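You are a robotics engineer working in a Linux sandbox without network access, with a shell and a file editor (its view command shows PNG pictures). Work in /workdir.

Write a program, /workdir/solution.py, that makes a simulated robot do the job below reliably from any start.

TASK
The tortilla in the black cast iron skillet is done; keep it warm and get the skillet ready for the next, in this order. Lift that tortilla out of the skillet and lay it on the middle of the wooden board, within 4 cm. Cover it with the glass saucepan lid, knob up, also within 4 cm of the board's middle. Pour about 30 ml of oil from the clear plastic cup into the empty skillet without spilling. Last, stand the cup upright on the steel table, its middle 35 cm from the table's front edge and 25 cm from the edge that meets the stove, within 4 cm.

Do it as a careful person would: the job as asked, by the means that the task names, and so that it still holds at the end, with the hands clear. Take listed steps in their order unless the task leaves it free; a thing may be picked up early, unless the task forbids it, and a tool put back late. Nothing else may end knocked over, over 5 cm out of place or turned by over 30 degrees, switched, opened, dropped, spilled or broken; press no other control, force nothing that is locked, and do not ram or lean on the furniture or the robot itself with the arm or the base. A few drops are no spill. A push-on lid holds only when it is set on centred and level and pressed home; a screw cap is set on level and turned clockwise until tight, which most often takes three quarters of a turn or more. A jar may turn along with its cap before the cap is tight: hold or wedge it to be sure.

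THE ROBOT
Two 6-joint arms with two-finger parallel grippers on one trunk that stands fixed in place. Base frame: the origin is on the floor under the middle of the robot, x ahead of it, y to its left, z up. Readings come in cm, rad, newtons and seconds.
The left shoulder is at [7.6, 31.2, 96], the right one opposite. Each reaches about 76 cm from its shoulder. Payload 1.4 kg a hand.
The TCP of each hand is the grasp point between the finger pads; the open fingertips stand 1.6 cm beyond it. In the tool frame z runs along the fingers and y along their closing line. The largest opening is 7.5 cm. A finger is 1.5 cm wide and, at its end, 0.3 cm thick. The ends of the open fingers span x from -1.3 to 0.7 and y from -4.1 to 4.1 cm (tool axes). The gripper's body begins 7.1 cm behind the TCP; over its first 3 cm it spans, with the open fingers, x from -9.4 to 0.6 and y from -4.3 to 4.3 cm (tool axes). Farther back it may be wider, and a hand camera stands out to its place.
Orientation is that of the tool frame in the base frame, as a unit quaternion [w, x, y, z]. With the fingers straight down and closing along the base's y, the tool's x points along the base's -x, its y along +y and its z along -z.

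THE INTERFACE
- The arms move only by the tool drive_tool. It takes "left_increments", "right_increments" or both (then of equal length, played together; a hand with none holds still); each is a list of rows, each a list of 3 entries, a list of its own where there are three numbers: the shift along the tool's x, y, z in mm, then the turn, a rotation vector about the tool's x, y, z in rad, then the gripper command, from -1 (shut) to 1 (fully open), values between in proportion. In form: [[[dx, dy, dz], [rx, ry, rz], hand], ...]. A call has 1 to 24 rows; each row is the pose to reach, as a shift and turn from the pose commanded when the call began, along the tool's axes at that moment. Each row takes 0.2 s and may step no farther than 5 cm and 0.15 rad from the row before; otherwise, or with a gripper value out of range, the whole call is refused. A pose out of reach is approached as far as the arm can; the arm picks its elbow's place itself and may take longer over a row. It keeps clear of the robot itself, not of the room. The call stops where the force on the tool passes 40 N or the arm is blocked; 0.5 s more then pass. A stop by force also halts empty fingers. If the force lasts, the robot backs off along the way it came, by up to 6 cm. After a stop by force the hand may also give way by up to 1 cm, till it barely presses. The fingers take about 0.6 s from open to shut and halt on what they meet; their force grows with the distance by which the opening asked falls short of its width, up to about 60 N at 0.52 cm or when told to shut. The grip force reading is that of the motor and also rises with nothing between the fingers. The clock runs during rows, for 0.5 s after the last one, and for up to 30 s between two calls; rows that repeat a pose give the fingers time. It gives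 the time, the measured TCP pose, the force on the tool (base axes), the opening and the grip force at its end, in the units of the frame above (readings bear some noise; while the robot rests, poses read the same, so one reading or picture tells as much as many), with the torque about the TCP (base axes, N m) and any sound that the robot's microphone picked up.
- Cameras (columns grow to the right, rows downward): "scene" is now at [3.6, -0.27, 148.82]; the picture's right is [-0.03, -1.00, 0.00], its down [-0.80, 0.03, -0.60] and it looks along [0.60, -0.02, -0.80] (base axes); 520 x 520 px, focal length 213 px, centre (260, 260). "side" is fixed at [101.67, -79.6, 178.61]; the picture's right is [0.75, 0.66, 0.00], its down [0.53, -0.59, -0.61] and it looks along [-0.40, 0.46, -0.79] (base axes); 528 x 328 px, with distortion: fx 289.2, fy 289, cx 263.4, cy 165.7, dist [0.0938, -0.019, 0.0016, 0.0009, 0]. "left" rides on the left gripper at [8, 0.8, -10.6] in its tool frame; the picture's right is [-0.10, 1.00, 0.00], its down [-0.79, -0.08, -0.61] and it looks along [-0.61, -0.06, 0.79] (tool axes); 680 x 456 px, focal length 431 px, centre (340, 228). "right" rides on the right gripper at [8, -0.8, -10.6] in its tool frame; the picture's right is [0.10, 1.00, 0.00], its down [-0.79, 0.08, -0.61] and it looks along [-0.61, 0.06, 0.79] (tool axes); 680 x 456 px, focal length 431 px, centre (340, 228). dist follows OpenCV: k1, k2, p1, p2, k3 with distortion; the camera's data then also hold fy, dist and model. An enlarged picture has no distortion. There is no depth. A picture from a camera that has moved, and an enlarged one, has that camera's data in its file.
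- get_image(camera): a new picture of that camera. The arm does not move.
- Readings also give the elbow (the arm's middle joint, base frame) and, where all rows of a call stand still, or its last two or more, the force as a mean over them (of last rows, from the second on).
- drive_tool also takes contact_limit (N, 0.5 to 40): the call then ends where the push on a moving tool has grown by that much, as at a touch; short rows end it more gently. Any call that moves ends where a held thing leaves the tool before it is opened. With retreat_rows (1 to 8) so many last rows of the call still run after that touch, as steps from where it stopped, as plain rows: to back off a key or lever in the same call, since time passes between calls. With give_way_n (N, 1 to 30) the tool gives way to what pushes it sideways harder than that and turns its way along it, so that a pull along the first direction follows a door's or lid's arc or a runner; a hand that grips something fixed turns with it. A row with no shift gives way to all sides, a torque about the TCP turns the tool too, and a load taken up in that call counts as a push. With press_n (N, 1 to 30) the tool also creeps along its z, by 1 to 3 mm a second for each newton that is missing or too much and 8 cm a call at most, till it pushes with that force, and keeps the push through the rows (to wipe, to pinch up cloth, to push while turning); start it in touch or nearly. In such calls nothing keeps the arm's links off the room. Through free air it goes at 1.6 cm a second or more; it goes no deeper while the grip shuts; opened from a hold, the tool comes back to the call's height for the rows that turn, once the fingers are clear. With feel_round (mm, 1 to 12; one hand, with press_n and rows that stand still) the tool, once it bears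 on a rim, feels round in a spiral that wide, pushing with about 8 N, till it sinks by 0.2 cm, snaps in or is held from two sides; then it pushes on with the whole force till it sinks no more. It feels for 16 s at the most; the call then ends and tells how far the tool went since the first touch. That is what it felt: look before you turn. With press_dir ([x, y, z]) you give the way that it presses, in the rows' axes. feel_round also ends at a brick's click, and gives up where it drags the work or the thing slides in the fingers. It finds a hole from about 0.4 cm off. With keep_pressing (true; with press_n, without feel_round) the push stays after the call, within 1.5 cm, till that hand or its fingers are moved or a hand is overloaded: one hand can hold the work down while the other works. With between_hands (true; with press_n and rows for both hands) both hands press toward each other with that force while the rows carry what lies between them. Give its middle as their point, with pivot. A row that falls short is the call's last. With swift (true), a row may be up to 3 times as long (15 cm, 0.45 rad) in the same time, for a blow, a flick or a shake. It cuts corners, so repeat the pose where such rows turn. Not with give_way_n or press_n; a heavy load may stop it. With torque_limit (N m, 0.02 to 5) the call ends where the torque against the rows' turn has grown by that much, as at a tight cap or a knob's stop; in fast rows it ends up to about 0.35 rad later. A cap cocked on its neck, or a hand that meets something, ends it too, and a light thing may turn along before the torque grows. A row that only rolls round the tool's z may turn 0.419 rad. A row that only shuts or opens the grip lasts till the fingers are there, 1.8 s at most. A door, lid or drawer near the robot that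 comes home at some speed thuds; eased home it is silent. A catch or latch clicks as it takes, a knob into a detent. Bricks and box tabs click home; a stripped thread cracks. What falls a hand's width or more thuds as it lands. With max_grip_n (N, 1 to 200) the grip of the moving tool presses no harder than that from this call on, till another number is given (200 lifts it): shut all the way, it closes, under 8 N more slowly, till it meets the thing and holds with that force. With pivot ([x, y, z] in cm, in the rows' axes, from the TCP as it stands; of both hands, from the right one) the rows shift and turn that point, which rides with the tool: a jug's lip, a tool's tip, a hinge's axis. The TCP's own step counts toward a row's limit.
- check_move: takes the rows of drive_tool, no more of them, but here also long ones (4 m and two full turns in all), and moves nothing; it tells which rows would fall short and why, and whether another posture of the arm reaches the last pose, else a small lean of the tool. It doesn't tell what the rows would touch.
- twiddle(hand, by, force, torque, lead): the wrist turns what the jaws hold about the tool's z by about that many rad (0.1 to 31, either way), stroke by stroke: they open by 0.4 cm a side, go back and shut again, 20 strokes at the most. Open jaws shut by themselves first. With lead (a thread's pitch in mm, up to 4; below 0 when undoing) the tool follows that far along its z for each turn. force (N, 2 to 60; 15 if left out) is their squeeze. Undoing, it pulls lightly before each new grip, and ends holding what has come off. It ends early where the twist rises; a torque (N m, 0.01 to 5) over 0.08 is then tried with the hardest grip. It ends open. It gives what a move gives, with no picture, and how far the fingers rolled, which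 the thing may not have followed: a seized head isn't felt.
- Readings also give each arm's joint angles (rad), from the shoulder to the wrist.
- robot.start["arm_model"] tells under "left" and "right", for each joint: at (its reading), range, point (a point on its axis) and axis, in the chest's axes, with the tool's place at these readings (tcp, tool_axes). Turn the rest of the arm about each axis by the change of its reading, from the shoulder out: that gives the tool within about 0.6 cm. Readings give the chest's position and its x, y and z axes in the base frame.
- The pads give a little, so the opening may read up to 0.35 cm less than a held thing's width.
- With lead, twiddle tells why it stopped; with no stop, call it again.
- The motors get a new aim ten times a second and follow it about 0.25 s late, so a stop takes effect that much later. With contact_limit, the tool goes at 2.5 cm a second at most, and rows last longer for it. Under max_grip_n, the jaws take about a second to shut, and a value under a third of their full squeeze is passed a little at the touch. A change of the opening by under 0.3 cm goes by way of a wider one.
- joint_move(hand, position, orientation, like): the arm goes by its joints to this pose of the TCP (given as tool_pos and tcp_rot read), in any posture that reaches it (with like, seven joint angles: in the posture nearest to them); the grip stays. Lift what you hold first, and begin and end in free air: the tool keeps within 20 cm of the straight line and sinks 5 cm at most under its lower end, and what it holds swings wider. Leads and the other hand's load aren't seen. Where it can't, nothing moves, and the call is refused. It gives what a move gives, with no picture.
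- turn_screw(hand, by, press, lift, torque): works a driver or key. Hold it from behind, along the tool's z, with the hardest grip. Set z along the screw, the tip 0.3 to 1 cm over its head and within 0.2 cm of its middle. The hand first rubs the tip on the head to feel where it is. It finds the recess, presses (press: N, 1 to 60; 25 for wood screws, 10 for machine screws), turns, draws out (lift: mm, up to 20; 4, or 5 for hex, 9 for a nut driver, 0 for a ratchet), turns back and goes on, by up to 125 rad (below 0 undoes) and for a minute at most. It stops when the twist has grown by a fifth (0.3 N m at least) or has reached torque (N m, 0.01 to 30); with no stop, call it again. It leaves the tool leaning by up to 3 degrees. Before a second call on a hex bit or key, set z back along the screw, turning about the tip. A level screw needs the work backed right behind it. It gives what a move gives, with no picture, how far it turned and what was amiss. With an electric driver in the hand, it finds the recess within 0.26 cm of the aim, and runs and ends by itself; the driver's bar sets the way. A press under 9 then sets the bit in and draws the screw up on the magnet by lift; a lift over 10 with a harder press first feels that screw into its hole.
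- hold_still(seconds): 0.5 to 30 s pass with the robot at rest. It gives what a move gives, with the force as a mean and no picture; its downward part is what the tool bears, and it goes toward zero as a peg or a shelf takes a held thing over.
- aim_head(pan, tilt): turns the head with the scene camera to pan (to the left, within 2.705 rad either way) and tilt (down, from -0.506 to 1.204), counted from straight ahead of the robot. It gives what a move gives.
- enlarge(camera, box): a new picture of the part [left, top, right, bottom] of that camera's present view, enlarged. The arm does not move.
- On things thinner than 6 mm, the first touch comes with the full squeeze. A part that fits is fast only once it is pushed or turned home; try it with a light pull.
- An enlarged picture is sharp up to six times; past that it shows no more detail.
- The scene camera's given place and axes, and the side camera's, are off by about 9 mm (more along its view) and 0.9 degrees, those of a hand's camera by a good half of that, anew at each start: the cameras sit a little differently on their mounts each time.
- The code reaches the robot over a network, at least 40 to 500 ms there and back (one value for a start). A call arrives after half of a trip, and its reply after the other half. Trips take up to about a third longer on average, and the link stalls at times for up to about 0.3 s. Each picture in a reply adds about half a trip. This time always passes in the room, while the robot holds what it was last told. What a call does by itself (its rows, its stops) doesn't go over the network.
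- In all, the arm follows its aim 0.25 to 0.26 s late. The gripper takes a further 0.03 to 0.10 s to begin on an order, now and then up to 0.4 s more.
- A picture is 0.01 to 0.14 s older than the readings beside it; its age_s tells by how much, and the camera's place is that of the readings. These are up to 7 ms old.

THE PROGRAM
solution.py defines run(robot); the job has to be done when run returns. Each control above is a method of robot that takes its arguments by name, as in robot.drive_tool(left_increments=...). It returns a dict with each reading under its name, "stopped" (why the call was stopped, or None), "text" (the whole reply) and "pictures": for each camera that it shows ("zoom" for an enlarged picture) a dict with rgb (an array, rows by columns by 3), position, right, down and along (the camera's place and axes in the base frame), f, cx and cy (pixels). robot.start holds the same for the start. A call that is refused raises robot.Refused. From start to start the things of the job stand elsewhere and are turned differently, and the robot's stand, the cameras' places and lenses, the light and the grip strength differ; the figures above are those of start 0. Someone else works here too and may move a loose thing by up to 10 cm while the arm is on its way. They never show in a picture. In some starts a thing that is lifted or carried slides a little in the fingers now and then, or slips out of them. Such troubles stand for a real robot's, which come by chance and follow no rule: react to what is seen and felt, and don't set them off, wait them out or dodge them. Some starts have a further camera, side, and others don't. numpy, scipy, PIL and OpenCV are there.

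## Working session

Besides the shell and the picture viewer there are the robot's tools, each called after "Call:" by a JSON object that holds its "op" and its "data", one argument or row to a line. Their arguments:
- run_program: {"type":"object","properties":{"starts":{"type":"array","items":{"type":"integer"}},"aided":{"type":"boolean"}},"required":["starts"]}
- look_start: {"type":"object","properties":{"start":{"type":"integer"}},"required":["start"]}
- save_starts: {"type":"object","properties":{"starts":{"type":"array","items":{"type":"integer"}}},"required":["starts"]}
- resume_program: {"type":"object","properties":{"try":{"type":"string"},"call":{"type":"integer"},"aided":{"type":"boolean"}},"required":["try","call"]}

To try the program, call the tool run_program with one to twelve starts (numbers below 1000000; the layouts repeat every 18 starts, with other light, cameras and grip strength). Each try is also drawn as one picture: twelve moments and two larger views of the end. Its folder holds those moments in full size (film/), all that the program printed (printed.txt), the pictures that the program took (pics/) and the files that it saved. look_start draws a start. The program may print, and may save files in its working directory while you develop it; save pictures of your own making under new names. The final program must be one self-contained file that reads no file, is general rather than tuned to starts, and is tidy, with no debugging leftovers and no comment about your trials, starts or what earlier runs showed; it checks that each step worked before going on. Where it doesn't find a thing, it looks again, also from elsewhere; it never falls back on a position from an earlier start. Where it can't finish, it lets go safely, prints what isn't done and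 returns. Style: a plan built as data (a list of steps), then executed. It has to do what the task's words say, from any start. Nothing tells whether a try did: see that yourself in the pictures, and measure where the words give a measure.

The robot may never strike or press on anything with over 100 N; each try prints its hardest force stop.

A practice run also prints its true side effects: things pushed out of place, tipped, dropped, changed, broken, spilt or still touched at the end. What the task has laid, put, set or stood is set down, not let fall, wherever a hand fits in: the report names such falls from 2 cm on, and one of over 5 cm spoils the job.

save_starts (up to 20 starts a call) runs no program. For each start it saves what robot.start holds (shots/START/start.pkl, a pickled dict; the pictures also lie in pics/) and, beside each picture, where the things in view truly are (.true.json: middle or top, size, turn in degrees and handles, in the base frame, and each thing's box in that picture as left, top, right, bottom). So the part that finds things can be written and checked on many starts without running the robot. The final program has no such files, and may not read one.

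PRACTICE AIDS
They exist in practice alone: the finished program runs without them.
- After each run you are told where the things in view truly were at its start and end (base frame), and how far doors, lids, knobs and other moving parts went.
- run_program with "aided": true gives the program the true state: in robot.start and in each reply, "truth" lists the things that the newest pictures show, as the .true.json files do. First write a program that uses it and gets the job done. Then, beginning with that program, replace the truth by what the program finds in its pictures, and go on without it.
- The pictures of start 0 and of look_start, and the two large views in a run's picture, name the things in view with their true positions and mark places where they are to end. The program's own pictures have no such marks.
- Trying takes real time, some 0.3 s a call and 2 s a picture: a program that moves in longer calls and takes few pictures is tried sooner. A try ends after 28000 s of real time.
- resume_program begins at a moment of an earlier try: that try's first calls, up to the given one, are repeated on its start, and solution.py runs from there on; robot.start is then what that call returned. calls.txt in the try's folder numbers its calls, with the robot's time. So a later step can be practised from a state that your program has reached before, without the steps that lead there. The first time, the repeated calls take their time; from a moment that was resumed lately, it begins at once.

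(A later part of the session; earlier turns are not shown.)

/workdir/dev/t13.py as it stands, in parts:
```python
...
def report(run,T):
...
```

```bash
cd /workdir; cat > /tmp/r029.py <<'E'
exec(open('/workdir/dev/t13.py').read())
A,B,C=(65,-5),(65,-15),(70,-10)
report('029',{
318:((44,-8),(70.4,-14.7),A,(43.3,-8.9),(44.2,-7.9),(65.4,-3.8)),
319:((44,-8),(68.5,-15.0),A,(44.0,-8.0),(44.5,-7.5),(66.5,-4.3)),
320:((44,-18),(76.9,-29.7),B,(43.7,-17.9),(44.1,-17.9),(65.1,-14.9)),
321:((44,-8),(65,-15),A,(43.2,-7.7),(43.0,-8.6),(65.9,-3.8)),
322:((44,-8),(69.9,-16.5),A,(42.4,-7.6),(43.2,-6.9),(64.9,-5.2)),
323:((44,-8),(65,-15),A,(42.4,-6.7),(42.9,-7.8),(65.5,-5.4)),
5011:((44,-8),(67.4,-7.4),A,(43.8,-7.9),(44.1,-8.7),(65.8,-2.6)),
77123:((44,-8),(69.1,-11.9),A,(43.0,-8.2),(42.8,-9.0),(65.7,-4.3)),
240517:((44,-8),(64.7,-4.2),A,(43.4,-7.3),(43.9,-8.3),(65.6,-4.2)),
613002:((44,-8),(70.4,-14.7),A,(43.6,-8.9),(44.5,-7.7),(66.0,-3.8)),
850446:((44,-8),(68.1,-8.7),A,(43.3,-7.3),(43.8,-8.1),(65.1,-4.7)),
999031:((44,-8),(68.5,-15.0),A,(43.7,-7.2),(43.9,-6.9),(65.7,-4.4)),
})
E
python3 /tmp/r029.py 2>&1 | tail -14
python3 - <<'E'
from PIL import Image, ImageDraw
import glob
fs=sorted(glob.glob('/workdir/runs/029_start*/film.png'))
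W=Image.new('RGB',(4*400,3*330))
for i,f in enumerate(fs):
    im=Image.open(f).convert('RGB').crop((200,660,520,924)).resize((400,330),Image.LANCZOS)
    ImageDraw.Draw(im).text((3,3),f.split('/')[3],fill=(255,255,255))
    W.paste(im,(i%4*400,i//4*330))
W.save('/tmp/ends029.png')
E
```

```text
318 tortilla 1.1 lid 0.2 lid-tortilla 1.3 cup 1.3 | level 2.29 -> 1.86 = 29 ml 036 249 0.81 0.77 | Done, with about 31 ml of oil 
319 tortilla 0.0 lid 0.7 lid-tortilla 0.7 cup 1.7 | level 2.35 -> 1.89 = 30 ml 038 262 0.75 0.73 | Done, with about 31 ml of oil 
320 tortilla 0.3 lid 0.1 lid-tortilla 0.4 cup 0.1 | level 2.28 -> 1.87 = 27 ml 033 255 0.86 0.80 | Done, with about 33 ml of oil 
321 tortilla 0.9 lid 1.2 lid-tortilla 0.9 cup 1.5 | level 2.37 -> 1.95 = 27 ml 035 254 0.86 0.82 | Done, with about 30 ml of oil 
322 tortilla 1.6 lid 1.4 lid-tortilla 1.1 cup 0.2 | level 2.15 -> 1.68 = 30 ml 038 247 0.85 0.79 | Done, with about 31 ml of oil 
323 tortilla 2.1 lid 1.1 lid-tortilla 1.2 cup 0.6 | level 2.30 -> 1.85 = 29 ml 035 271 0.84 0.85 | Done, with about 31 ml of oil 
5011 tortilla 0.2 lid 0.7 lid-tortilla 0.9 cup 2.5 | level 2.34 -> 1.85 = 32 ml 035 263 0.81 0.76 | Done, with about 33 ml of oil 
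77123 tortilla 1.0 lid 1.6 lid-tortilla 0.8 cup 1.0 | level 2.43 -> 1.99 = 29 ml 037 239 0.81 0.80 | Done, with about 30 ml of oil 
240517 tortilla 0.9 lid 0.3 lid-tortilla 1.1 cup 1.0 | level 2.38 -> 1.93 = 30 ml 037 276 0.72 0.75 | Done, with about 31 ml of oil 
613002 tortilla 1.0 lid 0.6 lid-tortilla 1.5 cup 1.6 | level 2.26 -> 1.81 = 29 ml 035 260 0.85 0.83 | Done, with about 30 ml of oil 
850446 tortilla 1.0 lid 0.2 lid-tortilla 0.9 cup 0.3 | level 2.34 -> 1.87 = 31 ml 036 252 0.87 0.80 | Done, with about 31 ml of oil 
999031 tortilla 0.9 lid 1.1 lid-tortilla 0.4 cup 0.9 | level 2.36 -> 1.81 = 35 ml 038 270 0.84 0.69 | Done, with about 36 ml of oil 
```

View /tmp/ends029.png

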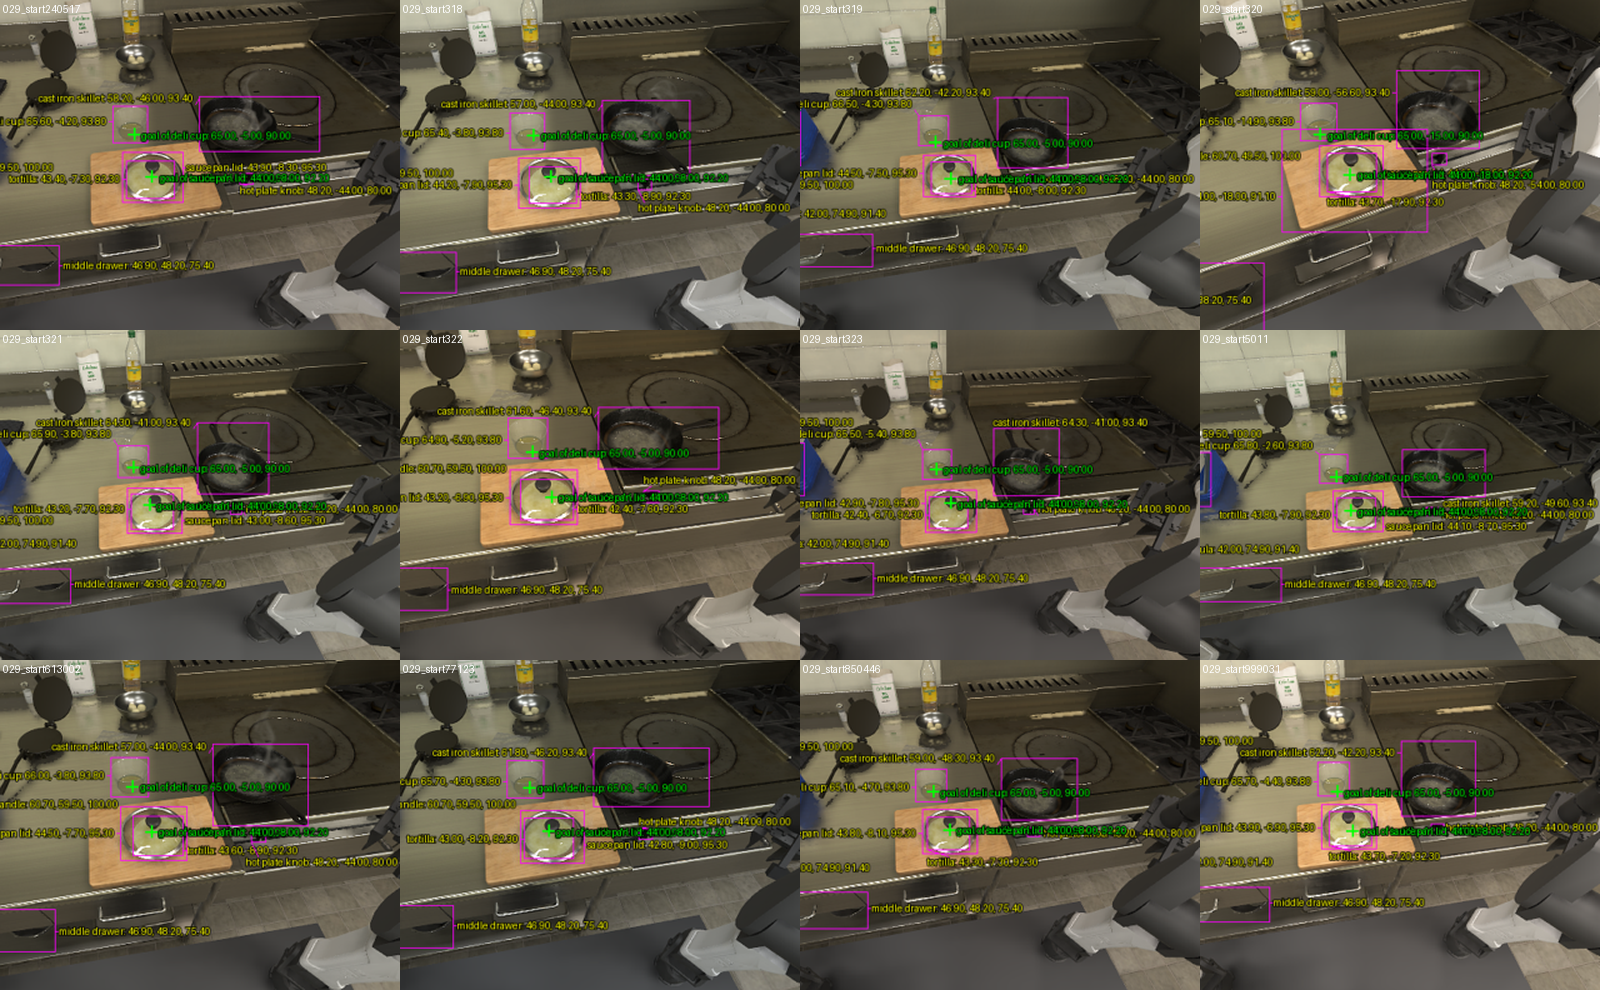

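```bash
cd /workdir; cmp solution.py runs/029_start318/solution.py && cmp solution.py runs/028_start306/solution.py && echo "solution.py is the tested file"; grep -c Trouble runs/02[89]_start*/printed.txt | grep -v ':0'; awk '{print $4}' runs/028_start314/calls.txt | cut -c1 | tr -d '\n'; echo; awk '{print $4}' runs/028_start311/calls.txt | cut -c1 | tr -d '\n'; echo; tail -5 solution.py
```

```text
solution.py is the tested file
runs/028_start306/printed.txt:1
ddddddaeaedddaeddaeaeaeaeaeaeaeaeaeaeaedaeddddeddddddddjdddaeddddddddddeaeaeaeaeddaedddeddddddddddddddaeddddddddddddddddeaeaeaeaeaeddaedddddddeddddjddddaedaededededededededededededededededededededededededededeeedddddddddddddddddddddaeaeddaeddjddeddddddddddddjddddddddddddddddaeaeaeaeaeaeae
ddddddaeaedddaeddaeaeaeaeaeaeaeaeaeaeaedaedddddeddddddddjdddaedddddddddeaeaeaeaedaedddeddddddddddddddddaeddddddddddddddddeaeaeaeaeaeddaedddddeddjddddaedaedededededededededededededededededededededededededededeeedddddddddddddddddddddaeaeaeaeaeaeae
        else:
            free_hands(cook)
            print("Not done: " + "; ".join(rest.title for rest in PLAN[number:]) + ".")
            return
    print(f"Done, with about {cook.poured:.0f} ml of oil in the skillet.")
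```

View /workdir/runs/028_start314/film.png

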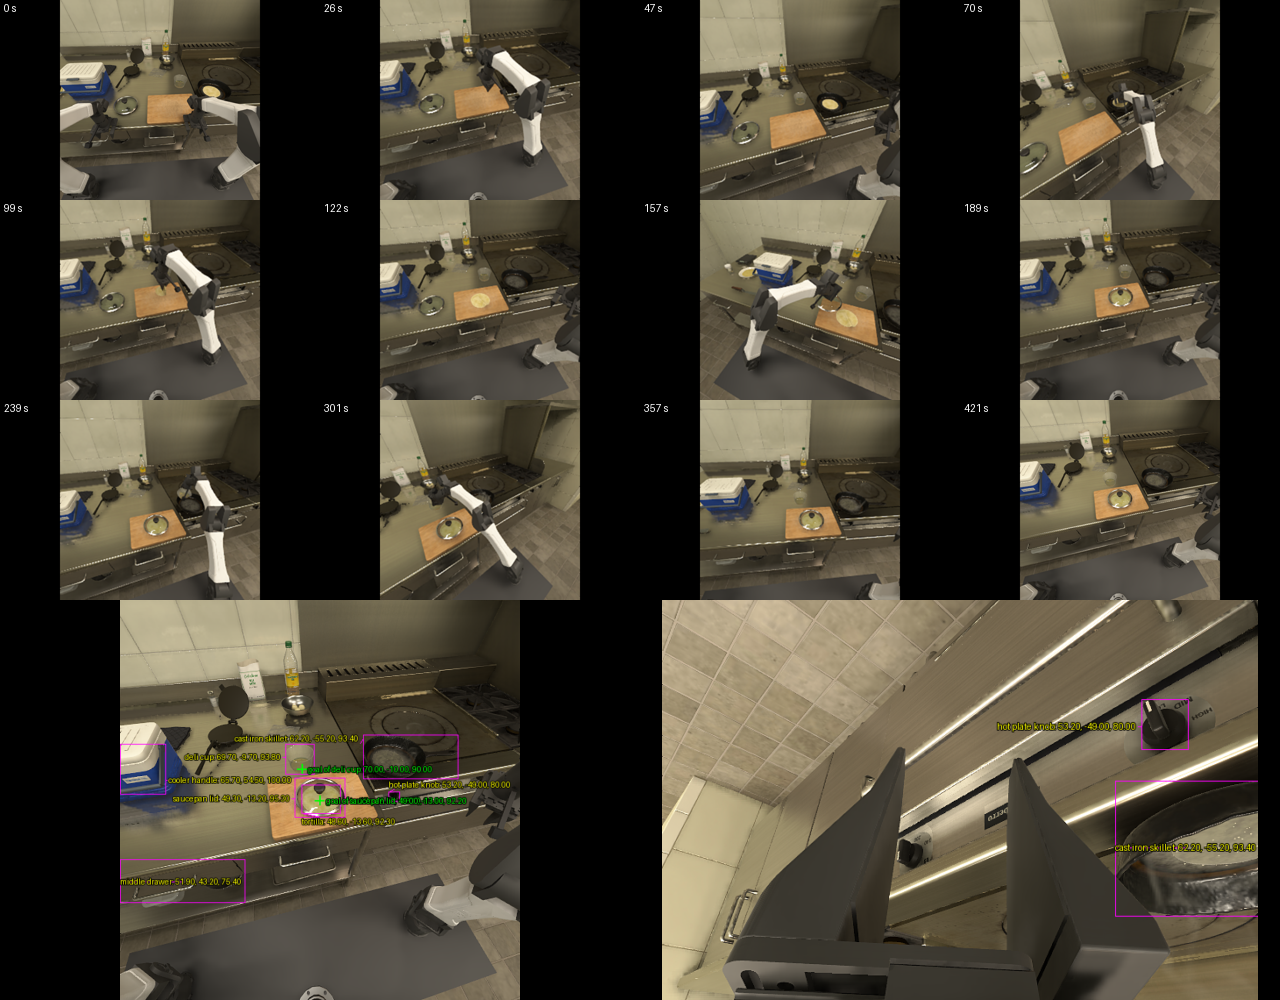

